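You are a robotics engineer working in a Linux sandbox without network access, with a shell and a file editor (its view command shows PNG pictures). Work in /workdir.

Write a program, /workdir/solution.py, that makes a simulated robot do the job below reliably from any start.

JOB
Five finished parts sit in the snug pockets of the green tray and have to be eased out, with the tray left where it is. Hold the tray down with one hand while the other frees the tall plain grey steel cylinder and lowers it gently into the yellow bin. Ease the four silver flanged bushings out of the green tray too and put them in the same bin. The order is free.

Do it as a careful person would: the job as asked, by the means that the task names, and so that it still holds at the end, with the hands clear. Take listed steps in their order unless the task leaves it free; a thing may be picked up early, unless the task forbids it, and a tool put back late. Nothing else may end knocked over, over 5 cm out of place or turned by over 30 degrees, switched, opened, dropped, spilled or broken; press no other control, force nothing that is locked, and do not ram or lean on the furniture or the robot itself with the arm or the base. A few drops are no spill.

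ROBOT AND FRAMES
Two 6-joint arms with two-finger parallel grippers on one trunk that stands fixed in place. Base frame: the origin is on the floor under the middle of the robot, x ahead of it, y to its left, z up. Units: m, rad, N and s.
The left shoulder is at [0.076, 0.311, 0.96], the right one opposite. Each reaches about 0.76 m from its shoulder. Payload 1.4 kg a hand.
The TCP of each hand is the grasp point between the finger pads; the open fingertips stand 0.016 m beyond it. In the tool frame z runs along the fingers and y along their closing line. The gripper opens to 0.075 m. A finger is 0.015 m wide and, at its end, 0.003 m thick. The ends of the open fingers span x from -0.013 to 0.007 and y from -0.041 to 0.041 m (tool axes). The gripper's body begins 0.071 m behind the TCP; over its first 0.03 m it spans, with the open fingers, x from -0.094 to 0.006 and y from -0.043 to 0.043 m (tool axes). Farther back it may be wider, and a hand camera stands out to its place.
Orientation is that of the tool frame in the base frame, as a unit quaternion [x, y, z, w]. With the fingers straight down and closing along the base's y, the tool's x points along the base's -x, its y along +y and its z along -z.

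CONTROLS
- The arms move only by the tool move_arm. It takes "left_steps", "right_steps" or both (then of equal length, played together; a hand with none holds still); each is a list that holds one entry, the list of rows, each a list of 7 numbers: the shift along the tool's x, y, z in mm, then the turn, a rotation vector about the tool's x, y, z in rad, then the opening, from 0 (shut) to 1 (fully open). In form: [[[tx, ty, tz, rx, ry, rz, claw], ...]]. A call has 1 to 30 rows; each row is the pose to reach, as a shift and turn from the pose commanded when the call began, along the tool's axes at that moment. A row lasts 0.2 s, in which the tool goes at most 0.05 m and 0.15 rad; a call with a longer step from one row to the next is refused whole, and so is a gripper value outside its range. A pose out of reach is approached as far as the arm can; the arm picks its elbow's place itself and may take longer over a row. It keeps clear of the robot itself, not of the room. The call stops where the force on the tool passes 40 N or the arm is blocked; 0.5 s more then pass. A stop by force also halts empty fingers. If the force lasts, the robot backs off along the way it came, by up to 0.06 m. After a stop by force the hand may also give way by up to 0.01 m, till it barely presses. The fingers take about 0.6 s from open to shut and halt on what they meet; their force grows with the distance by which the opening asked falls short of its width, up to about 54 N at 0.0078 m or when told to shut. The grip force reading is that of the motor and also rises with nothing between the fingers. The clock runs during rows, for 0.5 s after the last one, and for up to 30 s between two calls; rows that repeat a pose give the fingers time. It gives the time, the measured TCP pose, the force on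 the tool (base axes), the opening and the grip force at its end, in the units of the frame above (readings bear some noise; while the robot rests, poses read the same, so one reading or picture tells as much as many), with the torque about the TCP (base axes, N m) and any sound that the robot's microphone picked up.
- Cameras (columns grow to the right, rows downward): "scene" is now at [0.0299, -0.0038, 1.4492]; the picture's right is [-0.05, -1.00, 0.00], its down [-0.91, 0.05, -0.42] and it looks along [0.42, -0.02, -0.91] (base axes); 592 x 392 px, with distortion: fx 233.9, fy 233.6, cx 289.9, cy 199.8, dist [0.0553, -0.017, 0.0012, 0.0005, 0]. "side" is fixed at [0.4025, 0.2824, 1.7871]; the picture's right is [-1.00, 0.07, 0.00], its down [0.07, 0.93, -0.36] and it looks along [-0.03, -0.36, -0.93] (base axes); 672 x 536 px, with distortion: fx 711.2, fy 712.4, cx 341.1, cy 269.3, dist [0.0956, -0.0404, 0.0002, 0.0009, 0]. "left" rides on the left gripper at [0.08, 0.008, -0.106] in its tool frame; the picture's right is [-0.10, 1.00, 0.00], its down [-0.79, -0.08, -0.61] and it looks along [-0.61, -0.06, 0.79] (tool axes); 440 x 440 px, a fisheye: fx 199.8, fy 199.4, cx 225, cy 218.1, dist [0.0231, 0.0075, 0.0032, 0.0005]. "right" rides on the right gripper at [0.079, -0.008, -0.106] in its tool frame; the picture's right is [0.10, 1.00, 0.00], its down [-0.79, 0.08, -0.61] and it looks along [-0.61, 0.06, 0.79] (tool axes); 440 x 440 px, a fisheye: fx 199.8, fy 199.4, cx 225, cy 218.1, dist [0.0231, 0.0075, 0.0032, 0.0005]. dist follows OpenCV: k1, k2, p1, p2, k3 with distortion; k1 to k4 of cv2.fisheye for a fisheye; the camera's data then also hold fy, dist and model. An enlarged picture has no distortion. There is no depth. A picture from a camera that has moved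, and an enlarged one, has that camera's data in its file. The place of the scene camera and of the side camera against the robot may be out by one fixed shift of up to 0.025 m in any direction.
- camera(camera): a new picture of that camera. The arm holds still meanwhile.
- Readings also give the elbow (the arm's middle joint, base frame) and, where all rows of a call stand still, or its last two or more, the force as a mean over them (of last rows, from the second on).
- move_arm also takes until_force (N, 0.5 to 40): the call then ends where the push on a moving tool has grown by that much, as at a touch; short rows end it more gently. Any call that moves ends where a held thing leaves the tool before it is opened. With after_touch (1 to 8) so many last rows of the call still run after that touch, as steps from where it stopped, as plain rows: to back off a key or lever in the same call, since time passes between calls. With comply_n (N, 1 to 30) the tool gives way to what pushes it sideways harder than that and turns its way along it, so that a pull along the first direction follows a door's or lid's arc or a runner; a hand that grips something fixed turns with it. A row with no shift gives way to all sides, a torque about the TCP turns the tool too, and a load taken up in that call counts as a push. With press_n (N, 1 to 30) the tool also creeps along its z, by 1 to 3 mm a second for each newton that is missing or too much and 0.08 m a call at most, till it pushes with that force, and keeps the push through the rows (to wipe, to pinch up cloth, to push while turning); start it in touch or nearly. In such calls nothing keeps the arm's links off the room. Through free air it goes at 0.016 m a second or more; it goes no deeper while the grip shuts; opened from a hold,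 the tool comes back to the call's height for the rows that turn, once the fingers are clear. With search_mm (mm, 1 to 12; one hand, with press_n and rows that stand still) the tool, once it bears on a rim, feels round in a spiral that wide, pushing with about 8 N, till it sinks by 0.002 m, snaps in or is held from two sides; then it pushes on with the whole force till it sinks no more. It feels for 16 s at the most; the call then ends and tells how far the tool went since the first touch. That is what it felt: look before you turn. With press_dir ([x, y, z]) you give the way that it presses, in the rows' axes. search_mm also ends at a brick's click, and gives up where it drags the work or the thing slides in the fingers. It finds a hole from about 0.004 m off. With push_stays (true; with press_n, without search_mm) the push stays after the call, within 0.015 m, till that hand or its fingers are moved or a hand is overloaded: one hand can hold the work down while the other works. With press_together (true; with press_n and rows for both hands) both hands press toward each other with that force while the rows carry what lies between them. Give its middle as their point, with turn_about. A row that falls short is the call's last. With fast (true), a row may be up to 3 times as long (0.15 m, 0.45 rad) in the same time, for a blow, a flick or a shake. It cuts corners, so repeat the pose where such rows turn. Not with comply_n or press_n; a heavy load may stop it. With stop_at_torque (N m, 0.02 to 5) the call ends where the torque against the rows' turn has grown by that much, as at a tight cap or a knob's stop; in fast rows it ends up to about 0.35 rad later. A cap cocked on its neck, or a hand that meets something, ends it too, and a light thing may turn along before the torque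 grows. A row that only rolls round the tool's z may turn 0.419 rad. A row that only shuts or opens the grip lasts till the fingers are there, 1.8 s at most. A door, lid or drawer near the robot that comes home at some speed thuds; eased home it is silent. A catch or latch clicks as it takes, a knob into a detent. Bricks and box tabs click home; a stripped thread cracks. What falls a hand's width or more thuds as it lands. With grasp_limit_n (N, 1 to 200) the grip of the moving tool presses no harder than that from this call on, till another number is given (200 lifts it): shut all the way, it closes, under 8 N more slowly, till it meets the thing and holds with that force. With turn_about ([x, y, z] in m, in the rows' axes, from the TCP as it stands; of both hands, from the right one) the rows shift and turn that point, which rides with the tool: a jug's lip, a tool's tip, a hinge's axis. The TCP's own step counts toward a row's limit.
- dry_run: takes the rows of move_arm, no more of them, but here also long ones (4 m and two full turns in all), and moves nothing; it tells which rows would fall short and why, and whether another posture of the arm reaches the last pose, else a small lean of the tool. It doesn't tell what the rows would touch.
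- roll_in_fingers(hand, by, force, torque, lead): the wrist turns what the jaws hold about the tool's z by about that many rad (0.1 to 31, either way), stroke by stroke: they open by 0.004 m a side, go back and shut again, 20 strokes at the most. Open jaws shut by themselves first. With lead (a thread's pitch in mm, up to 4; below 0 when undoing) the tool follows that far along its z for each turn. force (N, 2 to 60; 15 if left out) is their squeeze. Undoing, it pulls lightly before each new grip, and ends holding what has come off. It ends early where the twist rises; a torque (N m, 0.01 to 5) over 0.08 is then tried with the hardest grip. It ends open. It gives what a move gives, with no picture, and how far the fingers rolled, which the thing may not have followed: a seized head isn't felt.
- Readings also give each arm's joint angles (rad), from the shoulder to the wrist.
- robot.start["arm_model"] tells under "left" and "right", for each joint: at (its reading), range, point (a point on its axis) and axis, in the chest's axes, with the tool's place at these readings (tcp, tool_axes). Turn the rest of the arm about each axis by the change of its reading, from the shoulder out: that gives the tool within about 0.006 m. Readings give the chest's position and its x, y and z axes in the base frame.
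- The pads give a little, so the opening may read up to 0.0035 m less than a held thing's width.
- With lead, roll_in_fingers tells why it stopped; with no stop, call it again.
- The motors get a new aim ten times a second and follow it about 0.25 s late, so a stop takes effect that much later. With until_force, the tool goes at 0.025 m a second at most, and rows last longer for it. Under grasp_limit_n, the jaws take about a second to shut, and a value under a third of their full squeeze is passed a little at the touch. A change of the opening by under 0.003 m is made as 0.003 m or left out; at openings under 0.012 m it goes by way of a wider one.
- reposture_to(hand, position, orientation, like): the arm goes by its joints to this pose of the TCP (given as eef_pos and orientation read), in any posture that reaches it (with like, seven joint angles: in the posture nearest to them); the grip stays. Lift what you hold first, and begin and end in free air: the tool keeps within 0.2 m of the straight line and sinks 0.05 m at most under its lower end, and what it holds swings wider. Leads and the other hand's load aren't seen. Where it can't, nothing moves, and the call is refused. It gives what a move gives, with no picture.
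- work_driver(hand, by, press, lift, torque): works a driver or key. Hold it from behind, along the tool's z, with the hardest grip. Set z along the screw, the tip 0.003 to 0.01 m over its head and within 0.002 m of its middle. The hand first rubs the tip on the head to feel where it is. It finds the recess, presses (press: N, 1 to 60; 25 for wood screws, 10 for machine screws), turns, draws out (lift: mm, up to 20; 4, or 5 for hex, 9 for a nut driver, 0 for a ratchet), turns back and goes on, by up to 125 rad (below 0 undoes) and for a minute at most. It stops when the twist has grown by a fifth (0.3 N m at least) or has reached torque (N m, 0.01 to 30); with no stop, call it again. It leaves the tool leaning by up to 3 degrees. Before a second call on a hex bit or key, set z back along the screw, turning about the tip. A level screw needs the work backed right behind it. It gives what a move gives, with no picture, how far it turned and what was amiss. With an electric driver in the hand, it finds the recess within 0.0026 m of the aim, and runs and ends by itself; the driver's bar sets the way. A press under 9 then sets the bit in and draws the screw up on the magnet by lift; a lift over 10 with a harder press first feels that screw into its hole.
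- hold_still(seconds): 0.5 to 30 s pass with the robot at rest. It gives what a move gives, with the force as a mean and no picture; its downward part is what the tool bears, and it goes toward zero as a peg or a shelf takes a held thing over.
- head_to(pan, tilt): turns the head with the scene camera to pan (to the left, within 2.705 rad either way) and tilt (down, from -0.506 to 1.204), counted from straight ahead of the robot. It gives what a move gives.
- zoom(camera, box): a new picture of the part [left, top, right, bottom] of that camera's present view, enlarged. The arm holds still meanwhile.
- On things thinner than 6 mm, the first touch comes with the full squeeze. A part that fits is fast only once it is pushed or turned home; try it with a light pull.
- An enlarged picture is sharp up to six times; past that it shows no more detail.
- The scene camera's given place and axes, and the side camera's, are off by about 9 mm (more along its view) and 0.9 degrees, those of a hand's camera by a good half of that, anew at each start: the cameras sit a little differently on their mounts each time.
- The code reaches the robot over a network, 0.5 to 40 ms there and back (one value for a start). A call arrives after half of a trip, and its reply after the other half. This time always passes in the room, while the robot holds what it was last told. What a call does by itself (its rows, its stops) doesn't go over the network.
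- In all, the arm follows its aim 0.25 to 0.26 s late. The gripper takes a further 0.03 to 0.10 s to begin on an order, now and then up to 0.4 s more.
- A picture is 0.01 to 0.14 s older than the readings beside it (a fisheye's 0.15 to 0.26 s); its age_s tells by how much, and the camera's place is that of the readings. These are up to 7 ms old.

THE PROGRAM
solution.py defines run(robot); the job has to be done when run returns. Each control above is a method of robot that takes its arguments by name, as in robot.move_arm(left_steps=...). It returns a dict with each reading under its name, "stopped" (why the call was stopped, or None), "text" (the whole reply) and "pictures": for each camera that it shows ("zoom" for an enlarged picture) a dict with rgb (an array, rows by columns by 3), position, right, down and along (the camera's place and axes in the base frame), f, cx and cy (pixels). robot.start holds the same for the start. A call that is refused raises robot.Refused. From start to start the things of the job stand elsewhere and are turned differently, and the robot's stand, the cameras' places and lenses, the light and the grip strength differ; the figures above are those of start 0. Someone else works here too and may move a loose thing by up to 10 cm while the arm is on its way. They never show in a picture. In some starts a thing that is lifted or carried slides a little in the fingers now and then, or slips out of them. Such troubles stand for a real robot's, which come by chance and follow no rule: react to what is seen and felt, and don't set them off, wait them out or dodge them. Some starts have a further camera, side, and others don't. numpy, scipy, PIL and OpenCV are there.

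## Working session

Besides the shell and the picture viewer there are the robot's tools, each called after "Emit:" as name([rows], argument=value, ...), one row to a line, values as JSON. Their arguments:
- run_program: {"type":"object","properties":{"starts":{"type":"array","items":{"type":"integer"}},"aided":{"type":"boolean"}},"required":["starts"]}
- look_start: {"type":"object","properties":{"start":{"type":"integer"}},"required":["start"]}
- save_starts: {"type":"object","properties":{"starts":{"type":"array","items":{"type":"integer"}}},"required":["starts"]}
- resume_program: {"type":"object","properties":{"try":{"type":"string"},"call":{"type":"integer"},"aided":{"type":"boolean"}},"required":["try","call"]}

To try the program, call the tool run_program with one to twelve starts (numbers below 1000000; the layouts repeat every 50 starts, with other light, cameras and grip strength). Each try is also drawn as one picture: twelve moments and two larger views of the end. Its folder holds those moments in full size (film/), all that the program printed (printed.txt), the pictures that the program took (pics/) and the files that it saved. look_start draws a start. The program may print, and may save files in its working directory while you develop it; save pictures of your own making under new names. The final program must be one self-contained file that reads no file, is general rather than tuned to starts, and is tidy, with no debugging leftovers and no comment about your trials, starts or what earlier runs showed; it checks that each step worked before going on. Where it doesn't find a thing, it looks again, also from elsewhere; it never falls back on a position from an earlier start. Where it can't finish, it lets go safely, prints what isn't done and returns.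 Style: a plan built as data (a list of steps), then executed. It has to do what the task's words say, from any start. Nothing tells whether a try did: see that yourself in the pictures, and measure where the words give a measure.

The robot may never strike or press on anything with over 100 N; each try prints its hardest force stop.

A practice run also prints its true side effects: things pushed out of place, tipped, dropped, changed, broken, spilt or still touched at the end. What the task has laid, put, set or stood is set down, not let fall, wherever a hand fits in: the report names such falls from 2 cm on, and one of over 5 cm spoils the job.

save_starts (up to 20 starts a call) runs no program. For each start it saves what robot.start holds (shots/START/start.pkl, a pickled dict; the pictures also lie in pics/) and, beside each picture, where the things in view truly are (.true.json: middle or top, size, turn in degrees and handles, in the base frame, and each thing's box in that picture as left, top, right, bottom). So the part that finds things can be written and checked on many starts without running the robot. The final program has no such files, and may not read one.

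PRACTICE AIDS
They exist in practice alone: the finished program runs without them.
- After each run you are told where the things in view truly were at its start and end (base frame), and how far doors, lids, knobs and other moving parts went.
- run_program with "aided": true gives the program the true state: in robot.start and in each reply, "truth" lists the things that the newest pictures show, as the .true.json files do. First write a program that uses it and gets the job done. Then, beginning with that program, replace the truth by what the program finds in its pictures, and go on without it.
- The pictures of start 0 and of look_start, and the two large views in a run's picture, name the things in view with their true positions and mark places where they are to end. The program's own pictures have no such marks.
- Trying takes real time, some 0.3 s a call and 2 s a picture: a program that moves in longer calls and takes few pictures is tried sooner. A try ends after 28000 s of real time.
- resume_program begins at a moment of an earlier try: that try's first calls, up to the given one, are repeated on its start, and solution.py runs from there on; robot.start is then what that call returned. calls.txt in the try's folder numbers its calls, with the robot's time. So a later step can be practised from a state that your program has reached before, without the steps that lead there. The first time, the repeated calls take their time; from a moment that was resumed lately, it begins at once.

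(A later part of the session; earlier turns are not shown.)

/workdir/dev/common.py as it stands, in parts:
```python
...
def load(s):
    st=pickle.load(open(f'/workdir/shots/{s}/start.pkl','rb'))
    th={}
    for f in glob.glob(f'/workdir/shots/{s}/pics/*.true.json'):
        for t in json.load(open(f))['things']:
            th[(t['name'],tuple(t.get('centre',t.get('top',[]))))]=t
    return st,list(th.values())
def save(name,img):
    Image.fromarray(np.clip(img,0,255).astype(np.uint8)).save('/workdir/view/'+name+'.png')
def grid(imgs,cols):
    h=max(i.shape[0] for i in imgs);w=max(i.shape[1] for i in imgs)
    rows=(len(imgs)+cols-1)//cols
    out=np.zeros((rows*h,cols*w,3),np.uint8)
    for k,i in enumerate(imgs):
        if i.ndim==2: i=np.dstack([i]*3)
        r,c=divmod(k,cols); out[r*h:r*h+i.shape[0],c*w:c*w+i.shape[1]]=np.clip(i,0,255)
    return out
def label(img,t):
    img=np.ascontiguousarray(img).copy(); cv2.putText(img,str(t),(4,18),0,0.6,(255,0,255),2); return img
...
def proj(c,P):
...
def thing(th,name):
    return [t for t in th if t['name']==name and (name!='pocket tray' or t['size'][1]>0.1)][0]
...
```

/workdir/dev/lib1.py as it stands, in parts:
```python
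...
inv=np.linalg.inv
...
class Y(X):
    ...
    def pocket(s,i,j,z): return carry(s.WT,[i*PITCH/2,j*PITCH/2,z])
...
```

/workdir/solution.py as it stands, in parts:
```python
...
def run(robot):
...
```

```bash
cd /workdir; cat dev/vis.py dev/fing.py
```

```text
import numpy as np, cv2
from scipy.optimize import least_squares
from scipy.spatial.transform import Rotation as Rot
PITCH=0.0505; WALL=0.003; TRAY=np.array([0.205,0.104,0.016])
def unit(v):
    v=np.asarray(v,float); return v/np.maximum(np.linalg.norm(v,axis=-1,keepdims=True),1e-12)
def frame(p=(0,0,0),R=np.eye(3)):
    T=np.eye(4);T[:3,:3]=R;T[:3,3]=p;return T
def rot(v): return Rot.from_rotvec(v).as_matrix()
def carry(T,P): return np.asarray(P)@T[:3,:3].T+T[:3,3]
inv=np.linalg.inv
class Pic:
    def __init__(s,c):
        s.c=c; s.rgb=c['rgb'].astype(np.float32)
        U,_,V=np.linalg.svd(np.array([c['right'],c['down'],c['along']]).T)
        s.T=frame(c['position'],U@V)
    def px(s,X):
        c=s.c; X=np.asarray(X); x,y,z=X[...,0],X[...,1],X[...,2]
        if c.get('model')=='fisheye':
            r=np.hypot(x,y);th=np.arctan2(r,z);k=c['dist'];t2=th*th
            g=th*(1+t2*(k[0]+t2*(k[1]+t2*(k[2]+t2*k[3]))))/np.maximum(r,1e-9);x,y=x*g,y*g
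        else:
            z=np.maximum(z,1e-3);x,y=x/z,y/z
            if c.get('model')=='radial':
                k1,k2,p1,p2,k3=c['dist'];r2=np.minimum(x*x+y*y,3);g=1+r2*(k1+r2*(k2+r2*k3))
                x,y=x*g+2*p1*x*y+p2*(r2+2*x*x),y*g+p1*(r2+2*y*y)+2*p2*x*y
        return np.stack([c['f']*x+c['cx'],c.get('fy',c['f'])*y+c['cy']],-1)
    def green(s):
        r,g,b=cv2.split(cv2.GaussianBlur(s.rgb,(0,0),1.0))
        return np.clip(((g-np.maximum(r,b))/(g+20)-0.04)/0.06,0,1)
def sample(img,uv,border=0):
    uv=np.float32(uv); sh=uv.shape[:-1]
    if uv.ndim==2: uv=uv[None]
    return cv2.remap(img,uv[...,0],uv[...,1],cv2.INTER_LINEAR,borderValue=border).reshape(sh+img.shape[2:])
def walls():
    P,T=[],[]
    along=np.linspace(-0.019,0.019,9)
    for i in range(5):
        for j in(-.5,.5):
            for a in along: P.append([(i-2)*PITCH,j*PITCH+a,TRAY[2]]);T.append([0,1,0])
    for i in range(4):
        for j in(-1,0,1):
            for a in along: P.append([(i-1.5)*PITCH+a,j*PITCH,TRAY[2]]);T.append([1,0,0])
    return np.array(P),np.array(T,float)
def coarse(pic,CT,valid,yaws,span=0.07):
    """CT: tray in camera"""
    res=0.003
    xs=np.arange(-0.13-span,0.13+span+1e-6,res)
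    G=np.stack([*np.meshgrid(xs,xs),np.full((len(xs),)*2,0.012)],-1)
    ev=sample(np.float32((2*pic.green()-0.7)*valid),pic.px(carry(CT,G)))
    ts=np.arange(-43,44)*res; Q=np.stack(np.meshgrid(ts,ts),-1); best=(-1e9,)
    for a in yaws:
        q=np.abs(Q@rot([0,0,a])[:2,:2])-TRAY[:2]/2; d=q.max(-1)
        t=np.float32(np.where(d<0.001,1,np.where(d<0.016,-1,0)))
        m=cv2.matchTemplate(ev,t,cv2.TM_CCORR); _,v,_,(i,j)=cv2.minMaxLoc(m)
        if v>best[0]: best=(v,a,xs[i+43],xs[j+43])
    return CT@frame([best[2],best[3],0],rot([0,0,best[1]]))
def fine(pic,CT,valid,dbg=None):
    P,T=walls(); D=T[:,[1,0,2]]
    gr=pic.green(); lum=np.log(pic.rgb@np.float32([.3,.5,.2])+15)
    C0=CT;x=np.zeros(6);pose=lambda x:C0@frame(x[:3],rot(x[3:]))
    for span in(0.012,0.008,0.005,0.003,0.002):
        CT=pose(x); uv=pic.px(carry(CT,P)); t=unit(pic.px(carry(CT,P+1e-3*T))-uv); n=t[:,::-1]*[1,-1]
        k=np.abs(((pic.px(carry(CT,P+1e-3*D))-uv)*n).sum(1))*1000
        s=np.linspace(-1,1,41)[None]*np.maximum(span*k,1.5)[:,None]
        fl=np.maximum(WALL*k*0.5+1.3,2)[:,None]; core=(WALL*k*0.25)[:,None]
        at=lambda img,o:sample(img,uv[:,None]+(s+o)[...,None]*n[:,None])
        mid=(at(lum,-core)+at(lum,core))/2; a=mid-at(lum,-fl); b=mid-at(lum,fl)
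        resp=np.sqrt(np.maximum(a,0)*np.maximum(b,0))*at(gr,0)*at(valid,0)
        i=resp.argmax(1); r=np.arange(len(P)); w=np.clip((resp[r,i]-0.04)/0.12,0,1)*(i>0)*(i<40)
        tgt=uv+n*s[r,i][:,None]; sc=max(0.4,span*150)
        def f(x):
            e=((pic.px(carry(pose(x),P))-tgt)*n).sum(1)/sc
            return np.r_[w*np.sign(e)*np.sqrt(np.log1p(e*e)),x[:3]/0.02,x[3:]/0.08]
        x=least_squares(f,x,x_scale=[.001]*3+[.01]*3,max_nfev=20).x
    e=((pic.px(carry(pose(x),P))-tgt)*n).sum(1); good=(w>0.3)&(np.abs(e)<0.8)
    if dbg is not None: dbg.update(tgt=tgt,good=good,e=e)
    return pose(x),good.sum()
from vis import *
def polyline(pts,step):
    P,T=[],[]
    for a,b in zip(pts[:-1],pts[1:]):
        n=max(1,int(round(np.linalg.norm(b-a)/step)))
        for i in range(n): P.append(a+(b-a)*(i+.5)/n);T.append(unit(b-a))
    return np.array(P),np.array(T)
FE=[[(7,2.45,15),(7,7.4,-12.5),(7,21.45,-46)],[(-8.1,.1,12),(-17.9,.1,0),(-40.1,1.6,-25)]]+[[(6,.2,16),(6,1.4,16)]]*3
RACK=[[(7,-30,-64),(7,-14,-64)],[(7,-35,-66),(7,-35,-72)]]
def outline(side,gap):
    L=[]
    for s in(1,-1):
        for e in FE+(RACK if s==side else []):
            L.append(polyline((np.array(e)/1000+[0,gap/2,0])*[1,s,1],0.003))
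    return np.vstack([l[0] for l in L]),np.vstack([l[1] for l in L])
def profiles(pic,CT,P,T,s):
    uv=pic.px(carry(CT,P));n=unit(pic.px(carry(CT,P+1e-3*T))-uv)[:,::-1]*[1,-1];t=n[:,::-1]*[1,-1]
    img=np.log(pic.rgb+12)
    at=lambda o:sum(sample(img,uv[:,None]+(s+o)[None,:,None]*n[:,None]+k*t[:,None],np.nan) for k in(-1.5,0,1.5))/3
    g=np.nan_to_num(np.linalg.norm(at(.8)-at(-.8),axis=-1))
    return uv,n,g/(g+0.25)
from scipy.ndimage import maximum_filter1d,gaussian_filter1d
def mount(side,views,TC):
    s=np.arange(-70,70.01,.5)
    a=np.arange(-14,14.1,1)*1e-3;G=np.stack(np.meshgrid(a,a,np.arange(-30,31,2)*1e-3),-1).reshape(-1,3).astype(np.float32);tot=0
    for pic,gap in views:
        P,T=outline(side,gap);P,T=P[::2],T[::2];uv,n,g=profiles(pic,inv(TC),P,T,s);g=gaussian_filter1d(maximum_filter1d(g,5),2)
        o=((pic.px(np.float32(carry(inv(TC),P))-G[:,None])-uv)*n).sum(-1)
        tot=tot+g[np.arange(len(P)),np.clip((o-s[0])*2+.5,0,len(s)-1).astype(int)].mean(1)
    cam=lambda x:inv(TC@frame(x[:3],rot(x[3:])));res=[]
    for dz in(-.003,0,.003):
      x=np.r_[G[tot.argmax()]+[0,0,dz],0,0,0]
      for span in(4,2.5,1.5):
        s=np.linspace(-span,span,41);obs=[]
        for pic,gap in views:
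            P,T=outline(side,gap);uv,n,g=profiles(pic,cam(x),P,T,s);i=g.argmax(1);obs.append((pic,P,uv+n*s[i,None],n,g.max(1)*(i>0)*(i<40)))
        w=np.concatenate([o[4] for o in obs])
        err=lambda x:np.concatenate([((pic.px(carry(cam(x),P))-t)*n).sum(1) for pic,P,t,n,_ in obs])
        def f(x):
            e=err(x)/(span/4);return np.r_[w*np.sign(e)*np.sqrt(np.log1p(e*e)),x[3:]/.008]
        x=least_squares(f,x,x_scale=[.001]*3+[.01]*3,max_nfev=20).x
      res.append(((w/(1+(err(x)/.5)**2)).mean(),inv(cam(x))))
    return max(res,key=lambda r:r[0])[::-1]
if __name__=='__main__':
    from common import *
    import time
    np.set_printoptions(precision=1,suppress=True,linewidth=200)
    m,M=pickle.load(open('ba.pkl','rb'))
    for s in(1,3,5,14,34):
      for h,side in(('left',1),('right',-1)):
        st,sh=shots_of(f'008_start{s}');sh=[a for a in sh if a[0]==h]
        TC=inv(frame(*pose(st,h)))@Pic(st['pictures'][h]).T
        V=lambda l:[(Pic(a[2]),a[3][h+'_finger_gap']) for a in l]
        print(s,h,end=': ')
        for k,v in dict(start=[(Pic(st['pictures'][h]),.075)],open=V(sh[1:2]),both=V(sh[1:3]),up=V(sh[3:])).items():
            t0=time.time();C,q=mount(side,v,TC);print(k,'%.2f'%q,(carry(C@inv(M[s,side]),[0,0,.01])-[0,0,.01])*1000,end=' ')
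        print('%.1fs'%(time.time()-t0))
```

```bash
cd /workdir; sed -n 150,260p solution.py; cat dev/base.py | head -30
```

```text
    img=np.log(pic.rgb+12)
    at=lambda o:sum(sample(img,uv[:,None]+(s+o)[None,:,None]*n[:,None]+k*t[:,None],np.nan) for k in(-1.5,0,1.5))/3
    g=np.nan_to_num(np.linalg.norm(at(.8)-at(-.8),axis=-1))
    return uv,n,g/(g+0.25)
from scipy.ndimage import maximum_filter1d,gaussian_filter1d
def mount(side,views,TC):
    s=np.arange(-70,70.01,.5)
    a=np.arange(-14,14.1,1)*1e-3;G=np.stack(np.meshgrid(a,a,np.arange(-30,31,2)*1e-3),-1).reshape(-1,3).astype(np.float32);tot=0
    for pic,gap in views:
        P,T=outline(side,gap);P,T=P[::2],T[::2];uv,n,g=profiles(pic,inv(TC),P,T,s);g=gaussian_filter1d(maximum_filter1d(g,5),2)
        o=((pic.px(np.float32(carry(inv(TC),P))-G[:,None])-uv)*n).sum(-1)
        tot=tot+g[np.arange(len(P)),np.clip((o-s[0])*2+.5,0,len(s)-1).astype(int)].mean(1)
    cam=lambda x:inv(TC@frame(x[:3],rot(x[3:])));res=[]
    for dz in(-.003,0,.003):
      x=np.r_[G[tot.argmax()]+[0,0,dz],0,0,0]
      for span in(4,2.5,1.5):
        s=np.linspace(-span,span,41);obs=[]
        for pic,gap in views:
            P,T=outline(side,gap);uv,n,g=profiles(pic,cam(x),P,T,s);i=g.argmax(1);obs.append((pic,P,uv+n*s[i,None],n,g.max(1)*(i>0)*(i<40)))
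        w=np.concatenate([o[4] for o in obs])
        err=lambda x:np.concatenate([((pic.px(carry(cam(x),P))-t)*n).sum(1) for pic,P,t,n,_ in obs])
        def f(x):
            e=err(x)/(span/4);return np.r_[w*np.sign(e)*np.sqrt(np.log1p(e*e)),x[3:]/.008]
        x=least_squares(f,x,x_scale=[.001]*3+[.01]*3,max_nfev=20).x
      res.append(((w/(1+(err(x)/.5)**2)).mean(),inv(cam(x))))
    return max(res,key=lambda r:r[0])[::-1]
class Y(X):
    def setup(s):
        T={t['name']:t for t in s.robot.start['truth'] if t['name']!='pocket tray' or t['size'][1]>0.1}
        t=T['pocket tray']; s.WT=frame([*t['centre'][:2],0.715],rz(np.radians(t['yaw']))); s.b=T['parts bin']
        s.TC={};s.dp={};s.dR={}
        for h,side in(('left',1),('right',-1)):
            pic=Pic(s.robot.start['pictures'][h]); s.TC[h]=mount(side,[(pic,.075)],inv(frame(*s.pose(h)))@pic.T)[0]; s.dp[h]=np.zeros(3); s.dR[h]=np.eye(3)
    def true(s,h):
        p,R=s.pose(h); return frame(p+s.dp[h],s.dR[h]@R)
    def look(s,h,first=False,update=True):
        r=s.call('camera',camera=h); pic=Pic(r['pictures'][h]); v=np.ones((440,440),np.float32)
        CT=inv(s.true(h)@s.TC[h])@s.WT
        if first: CT=coarse(pic,CT,v,np.radians([-6,-3,0,3,6]),0.03)
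        CT,n=fine(pic,CT,v); T=s.WT@inv(CT)@inv(s.TC[h]); p,R=s.pose(h)
        print('  look',h,n,'dp',np.round((T[:3,3]-p)*1000,1),np.round(np.degrees(Rot.from_matrix(T[:3,:3]@R.T).as_rotvec()),1),'true',np.round(T[:3,3],4))
        if update: s.dp[h]=T[:3,3]-p; s.dR[h]=T[:3,:3]@R.T
    def go(s,h,p,R,**k): return s.move(h,np.array(p)-s.dp[h],s.dR[h].T@R,**k)
    def truth(s,cam='side'):
        r=s.call('camera',camera=cam); print('  TRUTH',[(t['name'][:3],t['centre'],t.get('tilt')) for t in r['truth'] if t['name'] in('pocket tray','steel blank','flanged bushing')])
    def pocket(s,i,j,z): return carry(s.WT,[i*PITCH/2,j*PITCH/2,z])
    def show(s,h,p=None,R=None):
        X.show(s,h,p,R); r=s.log[-1][3]
        ex=[(a,b) for a,b in r.items() if not a.startswith(('left_','right_','chest','truth','pict','text','head','stopped')) and a!='t' and 'joints allow' not in a]
        if ex: print('     ',ex)
K=np.array([80,80,80,20,10,10.]); FR=np.array([.004,.011,.007,.004,.004,.005])
class Z(Y):
    def setup(s):
        Y.setup(s); s.aim={}; s.load={}; s.rec=[]
        s.by('right',[0,0,max(0,1.02-s.pose('right')[0][2])])
        for h,k in(('left',1),('right',-1)):
            p=[0.22,0.42*k,1.02];R=rz(0.6*k)@DOWN
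            r=s.call('reposture_to',hand=h,position=p,orientation=[float(v) for v in Rot.from_matrix(R).as_quat()]); s.show(h,p,R)
            s.aim[h]=frame(p,R); s.load[h]=0
    def defl(s,h): return ik(h,s.aim[h][:3,3],s.aim[h][:3,:3])[0]-ik(h,*s.pose(h))[0]
    def go(s,h,p,R,claw=None,n=None,step=0.04,fr=1,rest=1,**k):
        p=np.array(p)-s.dp[h];R=s.dR[h].T@R; q=ik(h,p,R)[0]; dq=q-ik(h,*s.pose(h))[0]
        qc=q+fk6(h,q)[2][2]*s.load[h]/K+fr*FR*np.clip(dq/0.002,-1,1)
        A=frame(*fk6(h,qc)[:2]); D=inv(s.aim[h])@A; d=D[:3,3]; w=Rot.from_matrix(D[:3,:3]).as_rotvec()
        n=n or int(max(1,np.ceil(np.linalg.norm(d)/step),np.ceil(np.linalg.norm(w)/0.13)))
        if claw is not None: s.claw[h]=claw
        rows=[[float(v) for v in [*(d*1000*min(1,i/n)),*(w*min(1,i/n)),s.claw[h]]] for i in range(1,n+1+rest)]
        s.call('move_arm',**{h+'_steps':[rows]},**k); s.aim[h]=A
        s.rec.append((h,s.load[h],ik(h,*s.pose(h))[0],s.defl(h),dq,s.r[h+'_contact_force']+s.r[h+'_moment'],s.dR[h]))
        print(len(s.log),h,'err',np.round((s.pose(h)[0]-p)*1000,1),'defl',np.round(s.defl(h)*1000),'dq',np.round(dq*1000),'F',s.r[h+'_contact_force'],s.r[h+'_finger_gap'],s.r['stopped'] or '',[v for a,v in s.log[-1][3].items() if 'reach' in a] or '')
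    def truth(s,cam='side'):
        r=s.call('camera',camera=cam); print('  TRUTH',*[(t['name'][:3],t['centre'],t.get('tilt')) for t in r['truth'] if t['name'] in('pocket tray','steel blank','flanged bushing')][:3])
def run(robot):
    np.set_printoptions(suppress=True,linewidth=200); x=Z(robot); x.setup()
    h='left'; R=rz(-0.5)@ry(-0.25)@DOWN
    x.go(h,x.pocket(-1,-1,0.15),R,claw=.5); x.look(h,True)
    x.go(h,x.pocket(-1,-1,0.06),R); x.look(h)
    x.go(h,x.pocket(-1,-1,0.046),R); x.go(h,x.pocket(-1,-1,0.027),R); x.look(h)
    x.go(h,x.pocket(-1,-1,0.027),R,claw=0,n=5,fr=0)
    for z in (.03,.034,.04,.05,.07): x.go(h,x.pocket(-1,-1,z),R); x.truth(h)
    x.go(h,x.pocket(-1,-4,.07),R); x.go(h,x.pocket(-1,-4,.023),R,step=.01); x.go(h,x.pocket(-1,-4,.023),R,claw=.6,n=3)
    x.go(h,x.pocket(-1,-4,.15),R); x.go(h,x.pocket(3,-1,.13),R,claw=.9); x.look(h)
    x.go(h,x.pocket(3,-1,.08),R);x.go(h,x.pocket(3,-1,.04),R);x.look(h)
    x.go(h,x.pocket(3,-1,.04),R,claw=0,n=5,fr=0); x.load[h]=7.3
    for z in (.04,.044,.05,.06,.08,.12): x.go(h,x.pocket(3,-1,z),R,n=3); x.truth(h)
    x.look(h,update=False)
    for yaw,th,ph in((-.5,0,0),(-.5,.7,0),(-.5,1.1,0),(-.5,.7,0),(-.5,-.2,0),(-.5,0,.6),(-.5,0,-.6),(-.5,0,0),(1,.1,0),(1,.1,-.8),(1,.7,0),(-.5,.25,0)):
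        x.go(h,x.pocket(0,-2,.17),rz(yaw)@rx(ph)@ry(-th)@DOWN,rest=5); x.look(h,update=False)
    x.go(h,x.pocket(3,-4,.1),R)
    for z in (.05,.04,.036,.032,.028,.024): x.go(h,x.pocket(3,-4,z),R,step=.01)
    x.truth(h)
    x.dump(); pickle.dump(x.rec,open('rec.pkl','wb'))
def fk6(h,q):
    e=np.array([np.cos(q[0]),np.sin(q[0]),0]); n=np.array([-e[1],e[0],0]); up=np.array([0,0,1.])
    d=lambda a:e*np.sin(a)+up*np.cos(a)
    S=BASE[h]+0.02*e; E=S+L1*d(q[1]); F=E+L2*d(q[1]+q[2]-BEND); a=q[1]+q[2]+q[3]; W=F+0.074*d(a); a6=d(a-np.pi/2)
    z=d(a)*np.cos(q[4])+n*np.sin(q[4]); y0=np.cross(z,-a6)
    x=-a6*np.cos(q[5])+y0*np.sin(q[5]); p=W+0.044*x+0.1663*z
    ax=np.array([up,n,n,n,a6,z]); pt=np.array([BASE[h],S,E,F,W,W])
    return p,np.array([x,np.cross(z,x),z]).T,np.vstack([np.cross(ax,p-pt).T,ax.T])
import numpy as np, cv2, pickle, time
from scipy.spatial.transform import Rotation as Rot
DOWN = np.diag([-1.0, 1.0, -1.0])
def rz(a): return Rot.from_rotvec([0,0,a]).as_matrix()
def ry(a): return Rot.from_rotvec([0,a,0]).as_matrix()
def rx(a): return Rot.from_rotvec([a,0,0]).as_matrix()
class X:
    def __init__(s,robot):
        s.robot=robot; s.r=dict(robot.start); s.log=[]
        s.claw={h:min(1.0,s.r[h+'_finger_gap']/0.075) for h in('left','right')}
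    def pose(s,h): return np.array(s.r[h+'_eef_pos']),Rot.from_quat(s.r[h+'_orientation']).as_matrix()
    def call(s,name,tag='',**k):
        r=getattr(s.robot,name)(**k); s.r.update(r); s.log.append((name,tag,k,r)); return r
    def rows(s,h,p,R,claw,step=0.04,n=None):
        p0,R0=s.pose(h)
        d=R0.T@(np.array(p)-p0) if p is not None else np.zeros(3)
        w=Rot.from_matrix(R0.T@R).as_rotvec() if R is not None else np.zeros(3)
        n=n or int(min(30,max(1,np.ceil(np.linalg.norm(d)/step),np.ceil(np.linalg.norm(w)/0.13))))
        if claw is not None: s.claw[h]=claw
        return [[*(d*1000*i/n),*(w*i/n),s.claw[h]] for i in range(1,n+1)]
    def move(s,h,p=None,R=None,claw=None,step=0.04,n=None,**k):
        rows=[[float(v) for v in r] for r in s.rows(h,p,R,claw,step,n)]
        r=s.call('move_arm',**{h+'_steps':[rows]},**k); s.show(h,p,R); return r
    def by(s,h,d,**k): return s.move(h,s.pose(h)[0]+np.array(d),**k)
    def show(s,h,p=None,R=None):
        p1,R1=s.pose(h); r=s.r
        print(len(s.log),h,'t',r['t'],'p',p1,'err',None if p is None else np.round((p1-p)*1000,1),None if R is None else np.round(np.degrees(Rot.from_matrix(R1@R.T).as_rotvec()),1),'F',r[h+'_contact_force'],'M',r[h+'_moment'],'gap',r[h+'_finger_gap'],r[h+'_grasp_force'],'stop',r['stopped'])
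    def dump(s): pickle.dump((s.robot.start,s.log),open('log.pkl','wb'))
```

View /workdir/start0/pics/000_side.png

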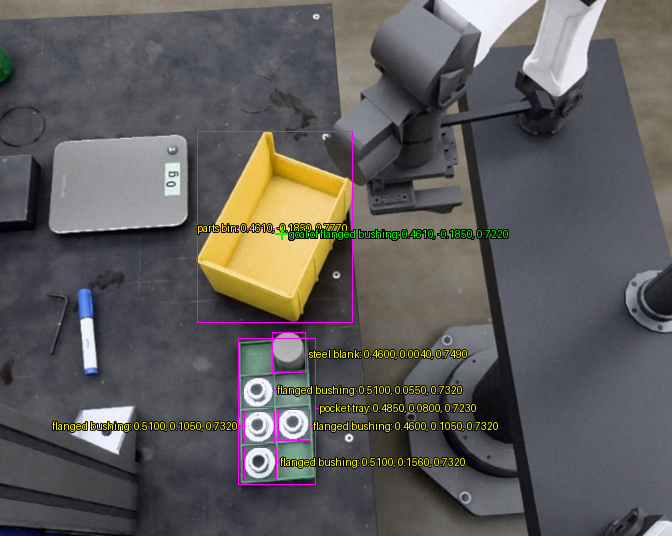

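View /workdir/runs/011_start1/film.png

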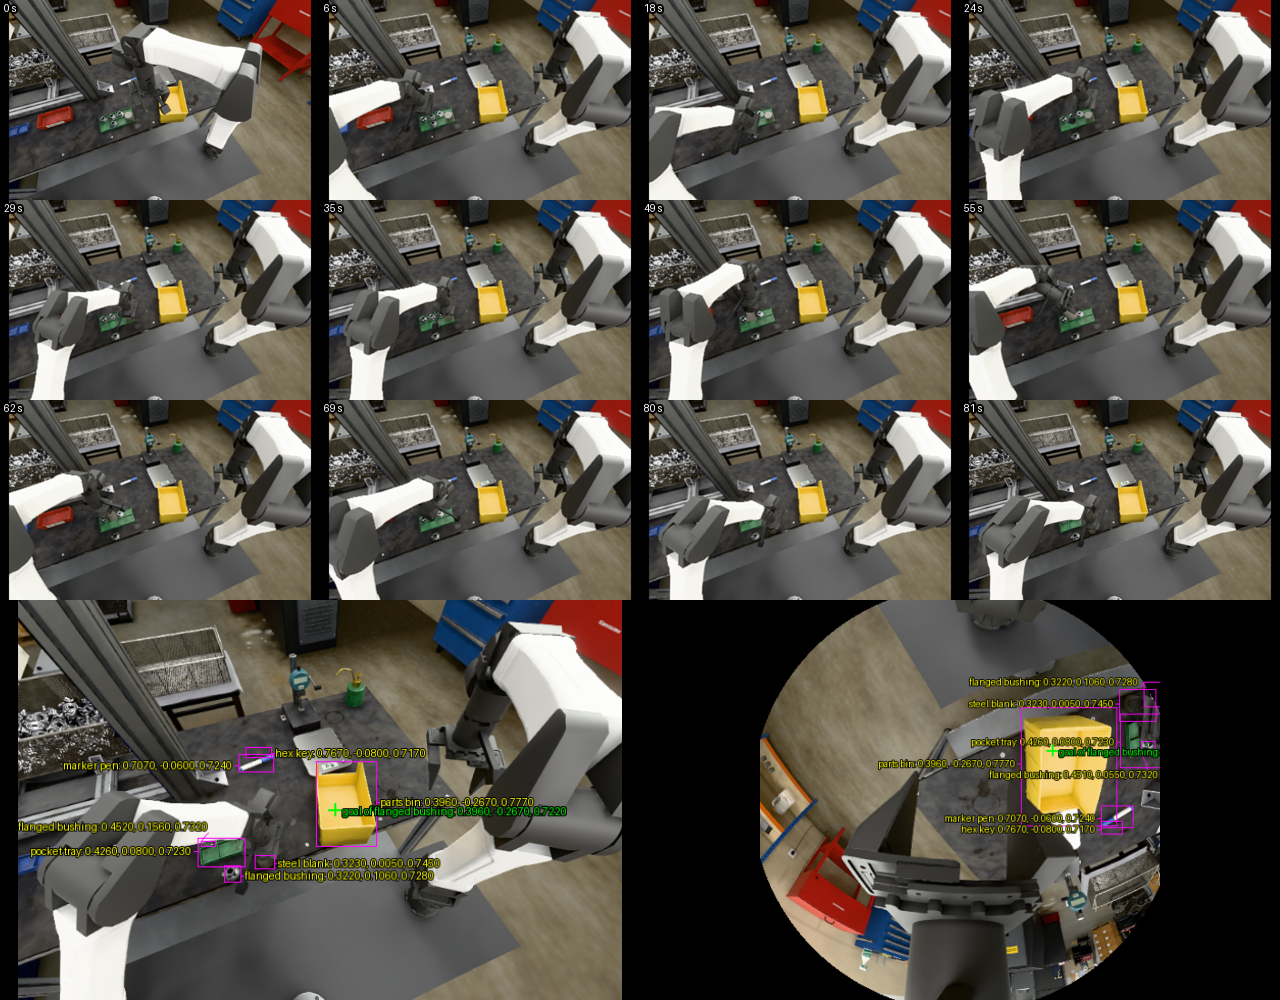

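```bash
cd /workdir/dev; cat > t1.py <<'E'
from common import *
ims=[]
for s in range(50):
    st,th=load(s)
    if 'side' not in st['pictures']: continue
    c=st['pictures']['side']; b=thing(th,'parts bin')
    u=proj(c,b['centre'])[0].astype(int)
    im=np.pad(c['rgb'],((130,130),(130,130),(0,0)))[u[1]:u[1]+260,u[0]:u[0]+260]
    if im.shape[:2]!=(260,260): continue
    ims.append(label(im,s))
print(len(ims))
save('a',grid(ims[:20],5))
E
python t1.py; cat /workdir/runs/006_start1/calls.txt | head -50
```

```text
50
1 0.8 s move_arm
2 3.5 s move_arm
3 5.6 s move_arm
4 6.8 s head_to
5 6.9 s camera
6 6.9 s zoom
7 10.0 s move_arm
8 11.0 s move_arm
9 11.0 s camera
10 12.1 s move_arm
11 13.1 s move_arm
12 13.1 s camera
13 14.0 s move_arm
14 14.9 s move_arm
15 15.0 s camera
16 16.1 s move_arm
17 17.1 s move_arm
18 17.1 s camera
19 18.4 s move_arm
20 19.3 s move_arm
21 19.4 s camera
22 21.3 s move_arm
23 22.2 s move_arm
24 22.3 s camera
25 23.6 s move_arm
26 24.5 s move_arm
27 24.6 s camera
28 25.9 s move_arm
29 28.4 s move_arm
30 32.3 s move_arm
31 33.2 s move_arm
32 33.2 s camera
33 34.6 s move_arm
34 35.5 s move_arm
35 35.5 s camera
36 36.7 s move_arm
37 37.6 s move_arm
38 37.6 s camera
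39 39.2 s move_arm
40 40.1 s move_arm
41 40.1 s camera
42 41.5 s move_arm
43 42.4 s move_arm
44 42.4 s camera
45 43.8 s move_arm
46 45.8 s move_arm
47 45.8 s camera
48 47.3 s move_arm
49 47.4 s camera
50 48.3 s move_arm
```

View /workdir/view/a.png

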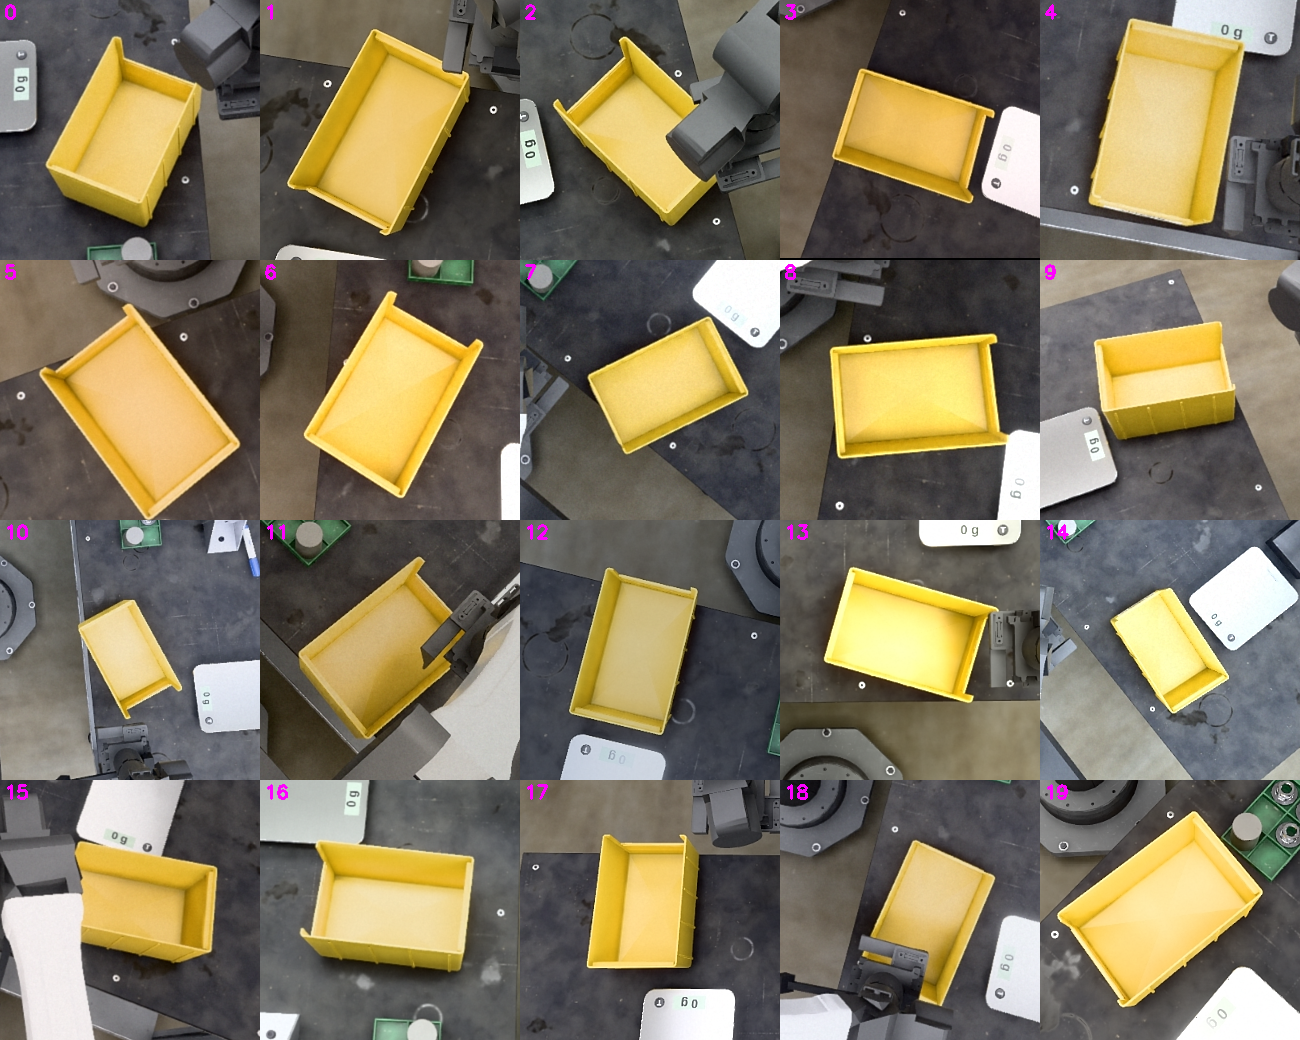

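```bash
mkdir -p /workdir/src; cd /workdir/src; cat > p1_geom.py <<'E'
"""Eases the five parts out of the green tray and sets them down in the yellow bin.

One hand holds the tray down while the other lifts a part straight out of its pocket. A part
that no hand can take all the way is stood on the bench and taken on from there. The job is a
list of steps (see make_plan), which run() carries out.
"""
import itertools
from collections import namedtuple
from dataclasses import dataclass

import cv2
import numpy as np
from numpy.linalg import inv, norm
from scipy.ndimage import gaussian_filter1d, maximum_filter1d
from scipy.optimize import least_squares
from scipy.sparse.csgraph import dijkstra
from scipy.spatial.distance import cdist
from scipy.spatial.transform import Rotation

# ------------------------------------------------------------------ the things (m, N)

BENCH_HEIGHT = 0.715                        # nominal; refined from the pictures
TRAY = np.array([0.205, 0.104, 0.016])      # its frame: x lengthwise, origin on the bench
BIN = np.array([0.150, 0.235, 0.125])       # its frame: the low wall is at -y
PITCH, WALL, FLOOR, LOW_WALL = 0.0505, 0.003, 0.004, 0.065
POCKETS = np.array([[(i - 1.5) * PITCH, (j - 0.5) * PITCH, FLOOR] for i in range(4) for j in range(2)])

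# width: where it is gripped; tips: height of the fingertips over its foot; lean: most at set-down
Kind = namedtuple("Kind", "name radius height width opening tips weight lean")
CYLINDER = Kind("steel cylinder", 0.0225, 0.060, 0.045, 0.062, 0.019, 7.3, 0.1)
BUSHING = Kind("flanged bushing", 0.022, 0.026, 0.0275, 0.037, 0.011, 1.0, 0.4)

# ------------------------------------------------------------------ geometry

UP = np.array([0.0, 0.0, 1.0])
DOWNWARD = np.diag([-1.0, 1.0, -1.0])


def unit(v):
    return v / np.maximum(norm(v, axis=-1, keepdims=True), 1e-12)


def vec(*columns):
    return np.stack(np.broadcast_arrays(*columns), -1).astype(float)


def lattice(*axes):
    return np.stack(np.meshgrid(*axes, indexing="ij"), -1).reshape(-1, len(axes))


def turn(v):
    """Rotation matrices of rotation vectors."""
    v = np.array(v, float)
    return Rotation.from_rotvec(v.reshape(-1, 3)).as_matrix().reshape(v.shape + (3,))


def frame(p=(0, 0, 0), rotation=np.eye(3)):
    out = np.zeros(np.broadcast_shapes(np.shape(p)[:-1], np.shape(rotation)[:-2]) + (4, 4))
    out[..., :3, :3], out[..., :3, 3], out[..., 3, 3] = rotation, p, 1
    return out


def nudge(x):
    """The frame of a shift and a rotation vector."""
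    return frame(x[:3], turn(x[3:]))


def offset(a, b):
    """Shift and rotation vector that lead from frame a to frame b, in the axes of a."""
    d = inv(a) @ b
    return np.r_[d[:3, 3], Rotation.from_matrix(d[:3, :3]).as_rotvec()]


def carry(pose, points):
    moved = np.asarray(points) @ np.swapaxes(pose[..., :3, :3], -1, -2)
    return moved + (pose[..., None, :3, 3] if pose.ndim > 2 else pose[:3, 3])


def raised(pose, height):
    return frame(vec(0, 0, height)) @ pose


def attitude(heading, tilt, roll=0.0):
    """Fingers down, then tilted so that they point toward the heading."""
    return turn(vec(0, 0, heading)) @ turn(vec(0, -tilt, 0)) @ DOWNWARD @ turn(vec(0, 0, roll))


Solid = namedtuple("Solid", "pose half rounding margin")


def block(pose, low, high, margin=0.0, rounding=0.0):
    """An upright box between two corners; with rounding alone, a cylinder."""
    low, high = np.array(low, float), np.array(high, float)
    return Solid(pose @ frame((low + high) / 2), np.abs(high - low) / 2, rounding, margin)


def distance(solid, points):
    d = np.abs(carry(inv(solid.pose), points)) - solid.half
    x, y, z = d[..., 0], d[..., 1], d[..., 2]
    r = np.hypot(np.maximum(x, 0), np.maximum(y, 0)) + np.minimum(np.maximum(x, y), 0) - solid.rounding
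    return np.hypot(np.maximum(r, 0), np.maximum(z, 0)) + np.minimum(np.maximum(r, z), 0) - solid.margin


# ------------------------------------------------------------------ the arms

SIDE = {"left": 1, "right": -1}
OTHER = {"left": "right", "right": "left"}
UPPER_ARM, FOREARM, BEND, WRIST = 0.264, 0.2522, 0.2402, 0.074
WRIST_TO_TCP = np.array([0.044, 0.0, 0.1663])
JOINT_LOW = np.array([-1.7, -0.9, BEND + 0.33, -1.46, -1.3, -1.95])
JOINT_HIGH = np.array([1.7, 1.95, 2.9, 1.46, 1.3, 1.95])
STIFFNESS = np.array([80.0, 80, 80, 10, 10, 10])                   # N m / rad
STICTION = np.array([0.004, 0.011, 0.007, 0.004, 0.004, 0.005])    # rad
FULL_OPENING = 0.075
FINGERTIP = np.array([0.004, 0.0, 0.016])
PINCH = np.array([-0.001, 0.0, 0.007])

# Balls that cover a finger (y counted from its pad) and the rest of the hand: x, y, z, radius in mm.
FINGER_BALLS = np.array([
    (4, 1, 13, 3), (-6, 1, 9, 3), (2, 2, 2, 5), (-13, 2, 0, 4), (0, 3, -12, 7), (-21, 3, -12, 7),
    (-2, 6, -28, 10), (-21, 5, -28, 10), (-42, 5, -33, 9), (-5, 10, -52, 15), (-30, 10, -52, 15),
    (-55, 10, -52, 15), (-80, 10, -52, 15)]) / 1000
HAND_BALLS = np.array(
    [(x, y, -72, 16) for x in (-8, -44, -80) for y in (-30, 30)]
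    + [(-44, 0, z, 32) for z in (-100, -135, -170)]
    + [(-82, 0, -88, 18), (5, 0, -113, 12), (30, 0, -113, 12), (55, 0, -113, 13), (80, 0, -114, 20)]) / 1000


def arm_base(hand):
    return np.array([0.06, 0.3 * SIDE[hand], 0.96])


def chain(hand, q):
    """Tool pose, joint pivots and joint axes for the joint angles q."""
    out, across = vec(np.cos(q[..., 0]), np.sin(q[..., 0]), 0), vec(-np.sin(q[..., 0]), np.cos(q[..., 0]), 0)
    shoulder, elbow, pitch, swing, roll = (q[..., i, None] for i in range(1, 6))

    def toward(angle):
        return out * np.sin(angle) + UP * np.cos(angle)

    last = shoulder + elbow + pitch
    links = [0 * out, 0.02 * out, UPPER_ARM * toward(shoulder), FOREARM * toward(shoulder + elbow - BEND),
             WRIST * toward(last), 0 * out]
    pivots = arm_base(hand) + np.cumsum(np.stack(links, -2), -2)
    hinge = toward(last - np.pi / 2)
    z = toward(last) * np.cos(swing) + across * np.sin(swing)
    x = np.cross(hinge, z) * np.sin(roll) - hinge * np.cos(roll)
    axes = np.stack([x, np.cross(z, x), z], -1)
    pose = frame(pivots[..., 5, :] + axes @ WRIST_TO_TCP, axes)
    return pose, pivots, np.stack([UP + 0 * out, across, across, across, hinge, z], -2)


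def angles(hand, pose):
    """Joint angles for a tool pose; the elbow comes out straight where it is out of reach."""
    x, y, z = (pose[..., :3, i] for i in range(3))
    wrist = pose[..., :3, 3] - pose[..., :3, :3] @ WRIST_TO_TCP - arm_base(hand)
    pan = np.arctan2(wrist[..., 1], wrist[..., 0])
    out, across = vec(np.cos(pan), np.sin(pan), 0), vec(-np.sin(pan), np.cos(pan), 0)
    swing = np.arcsin(np.clip((z * across).sum(-1), -1, 1))
    lean = np.arctan2((z * out).sum(-1), -z[..., 2])
    r = (wrist * out).sum(-1) - WRIST * np.sin(lean) - 0.02
    h = wrist[..., 2] + WRIST * np.cos(lean)
    bend = np.arccos(np.clip((r * r + h * h - UPPER_ARM ** 2 - FOREARM ** 2) / (2 * UPPER_ARM * FOREARM), -1, 1))
    shoulder = np.arctan2(r, h) - np.arctan2(FOREARM * np.sin(bend), UPPER_ARM + FOREARM * np.cos(bend))
    hinge = out * np.cos(lean)[..., None] + UP * np.sin(lean)[..., None]
    roll = np.arctan2((y * hinge).sum(-1), -(x * hinge).sum(-1))
    return vec(pan, shoulder, bend + BEND, np.pi - shoulder - bend - BEND - lean, swing, roll)


def in_range(q):
    return ((q > JOINT_LOW) & (q < JOINT_HIGH)).all(-1)


def leverage(hand, q):
    """Torque at each joint that bears a weight of 1 N at the fingers."""
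    pose, pivots, axes = chain(hand, q)
    return np.cross(axes, carry(pose, PINCH) - pivots)[:, 2]


def balls(hand, q, gap):
    """Centres and radii of balls that cover the arm, for each row of joint angles."""
    pose, pivots, axes = chain(hand, q)
    finger = FINGER_BALLS + [0, gap / 2, 0, 0]
    tool = np.vstack([finger, finger * [1, -1, 1, 1], HAND_BALLS])
    shoulder, elbow, pitch, wrist = (pivots[:, i] for i in range(1, 5))
    links = [(wrist + axes[:, 4] * 0.06, 0.042), (pitch + axes[:, 4] * 0.04, 0.045)]
    links += [(pitch + (elbow - pitch) * t, 0.05) for t in (0, 0.25, 0.5, 0.75, 1)]
    links += [(shoulder + (elbow - shoulder) * t, 0.055) for t in (0, 0.35, 0.7)]
    centres = np.concatenate([carry(pose, tool[:, :3]), np.stack([c for c, _ in links], 1)], 1)
    return centres, np.r_[tool[:, 3], [r for _, r in links]]


E
cd ../dev; cat > t2.py <<'E'
from common import *
exec(open('../src/p1_geom.py').read())
ims=[]
for s in (0,2,4,6,11,15):
    st,th=load(s)
    c=st['pictures']['side']; im=c['rgb'].copy()
    for h in SIDE:
        T=frame(*pose(st,h)); q=angles(h,T); assert np.allclose(chain(h,q)[0],T,atol=1e-6)
        C,r=balls(h,q[None],.075); u=proj(c,C[0]); d=(C[0]-c['position'])@c['along']
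        for a,b,e in zip(u,r,d): cv2.circle(im,tuple(int(v) for v in a),int(b/e*c['f']),(0,255,255),1)
    ims.append(im)
save('a',grid(ims,3))
print(thing(th,'flanged bushing'),thing(th,'steel blank'),thing(th,'pocket tray'),thing(th,'parts bin'))
E
python t2.py
```

```text
{'name': 'flanged bushing', 'centre': [0.495, 0.077, 0.732], 'size': [0.044, 0.044, 0.026], 'yaw': -90.0, 'tilt': 0, 'foot_top_z': [0.719, 0.745], 'box': [140, 203, 157, 218]} {'name': 'steel blank', 'centre': [0.495, -0.024, 0.749], 'size': [0.045, 0.045, 0.06], 'yaw': -90.0, 'tilt': 0, 'foot_top_z': [0.719, 0.779], 'box': [101, 207, 124, 232]} {'name': 'pocket tray', 'centre': [0.52, 0.052, 0.723], 'size': [0.205, 0.104, 0.016], 'yaw': -90.0, 'tilt': 0, 'foot_top_z': [0.715, 0.731], 'box': [106, 197, 183, 236]} {'name': 'parts bin', 'centre': [0.502, -0.359, 0.777], 'size': [0.15, 0.235, 0.125], 'yaw': -171.0, 'tilt': 0, 'foot_top_z': [0.715, 0.84], 'handles': [[0.484, -0.246, 0.78]], 'box': [2, 196, 78, 270]}
```

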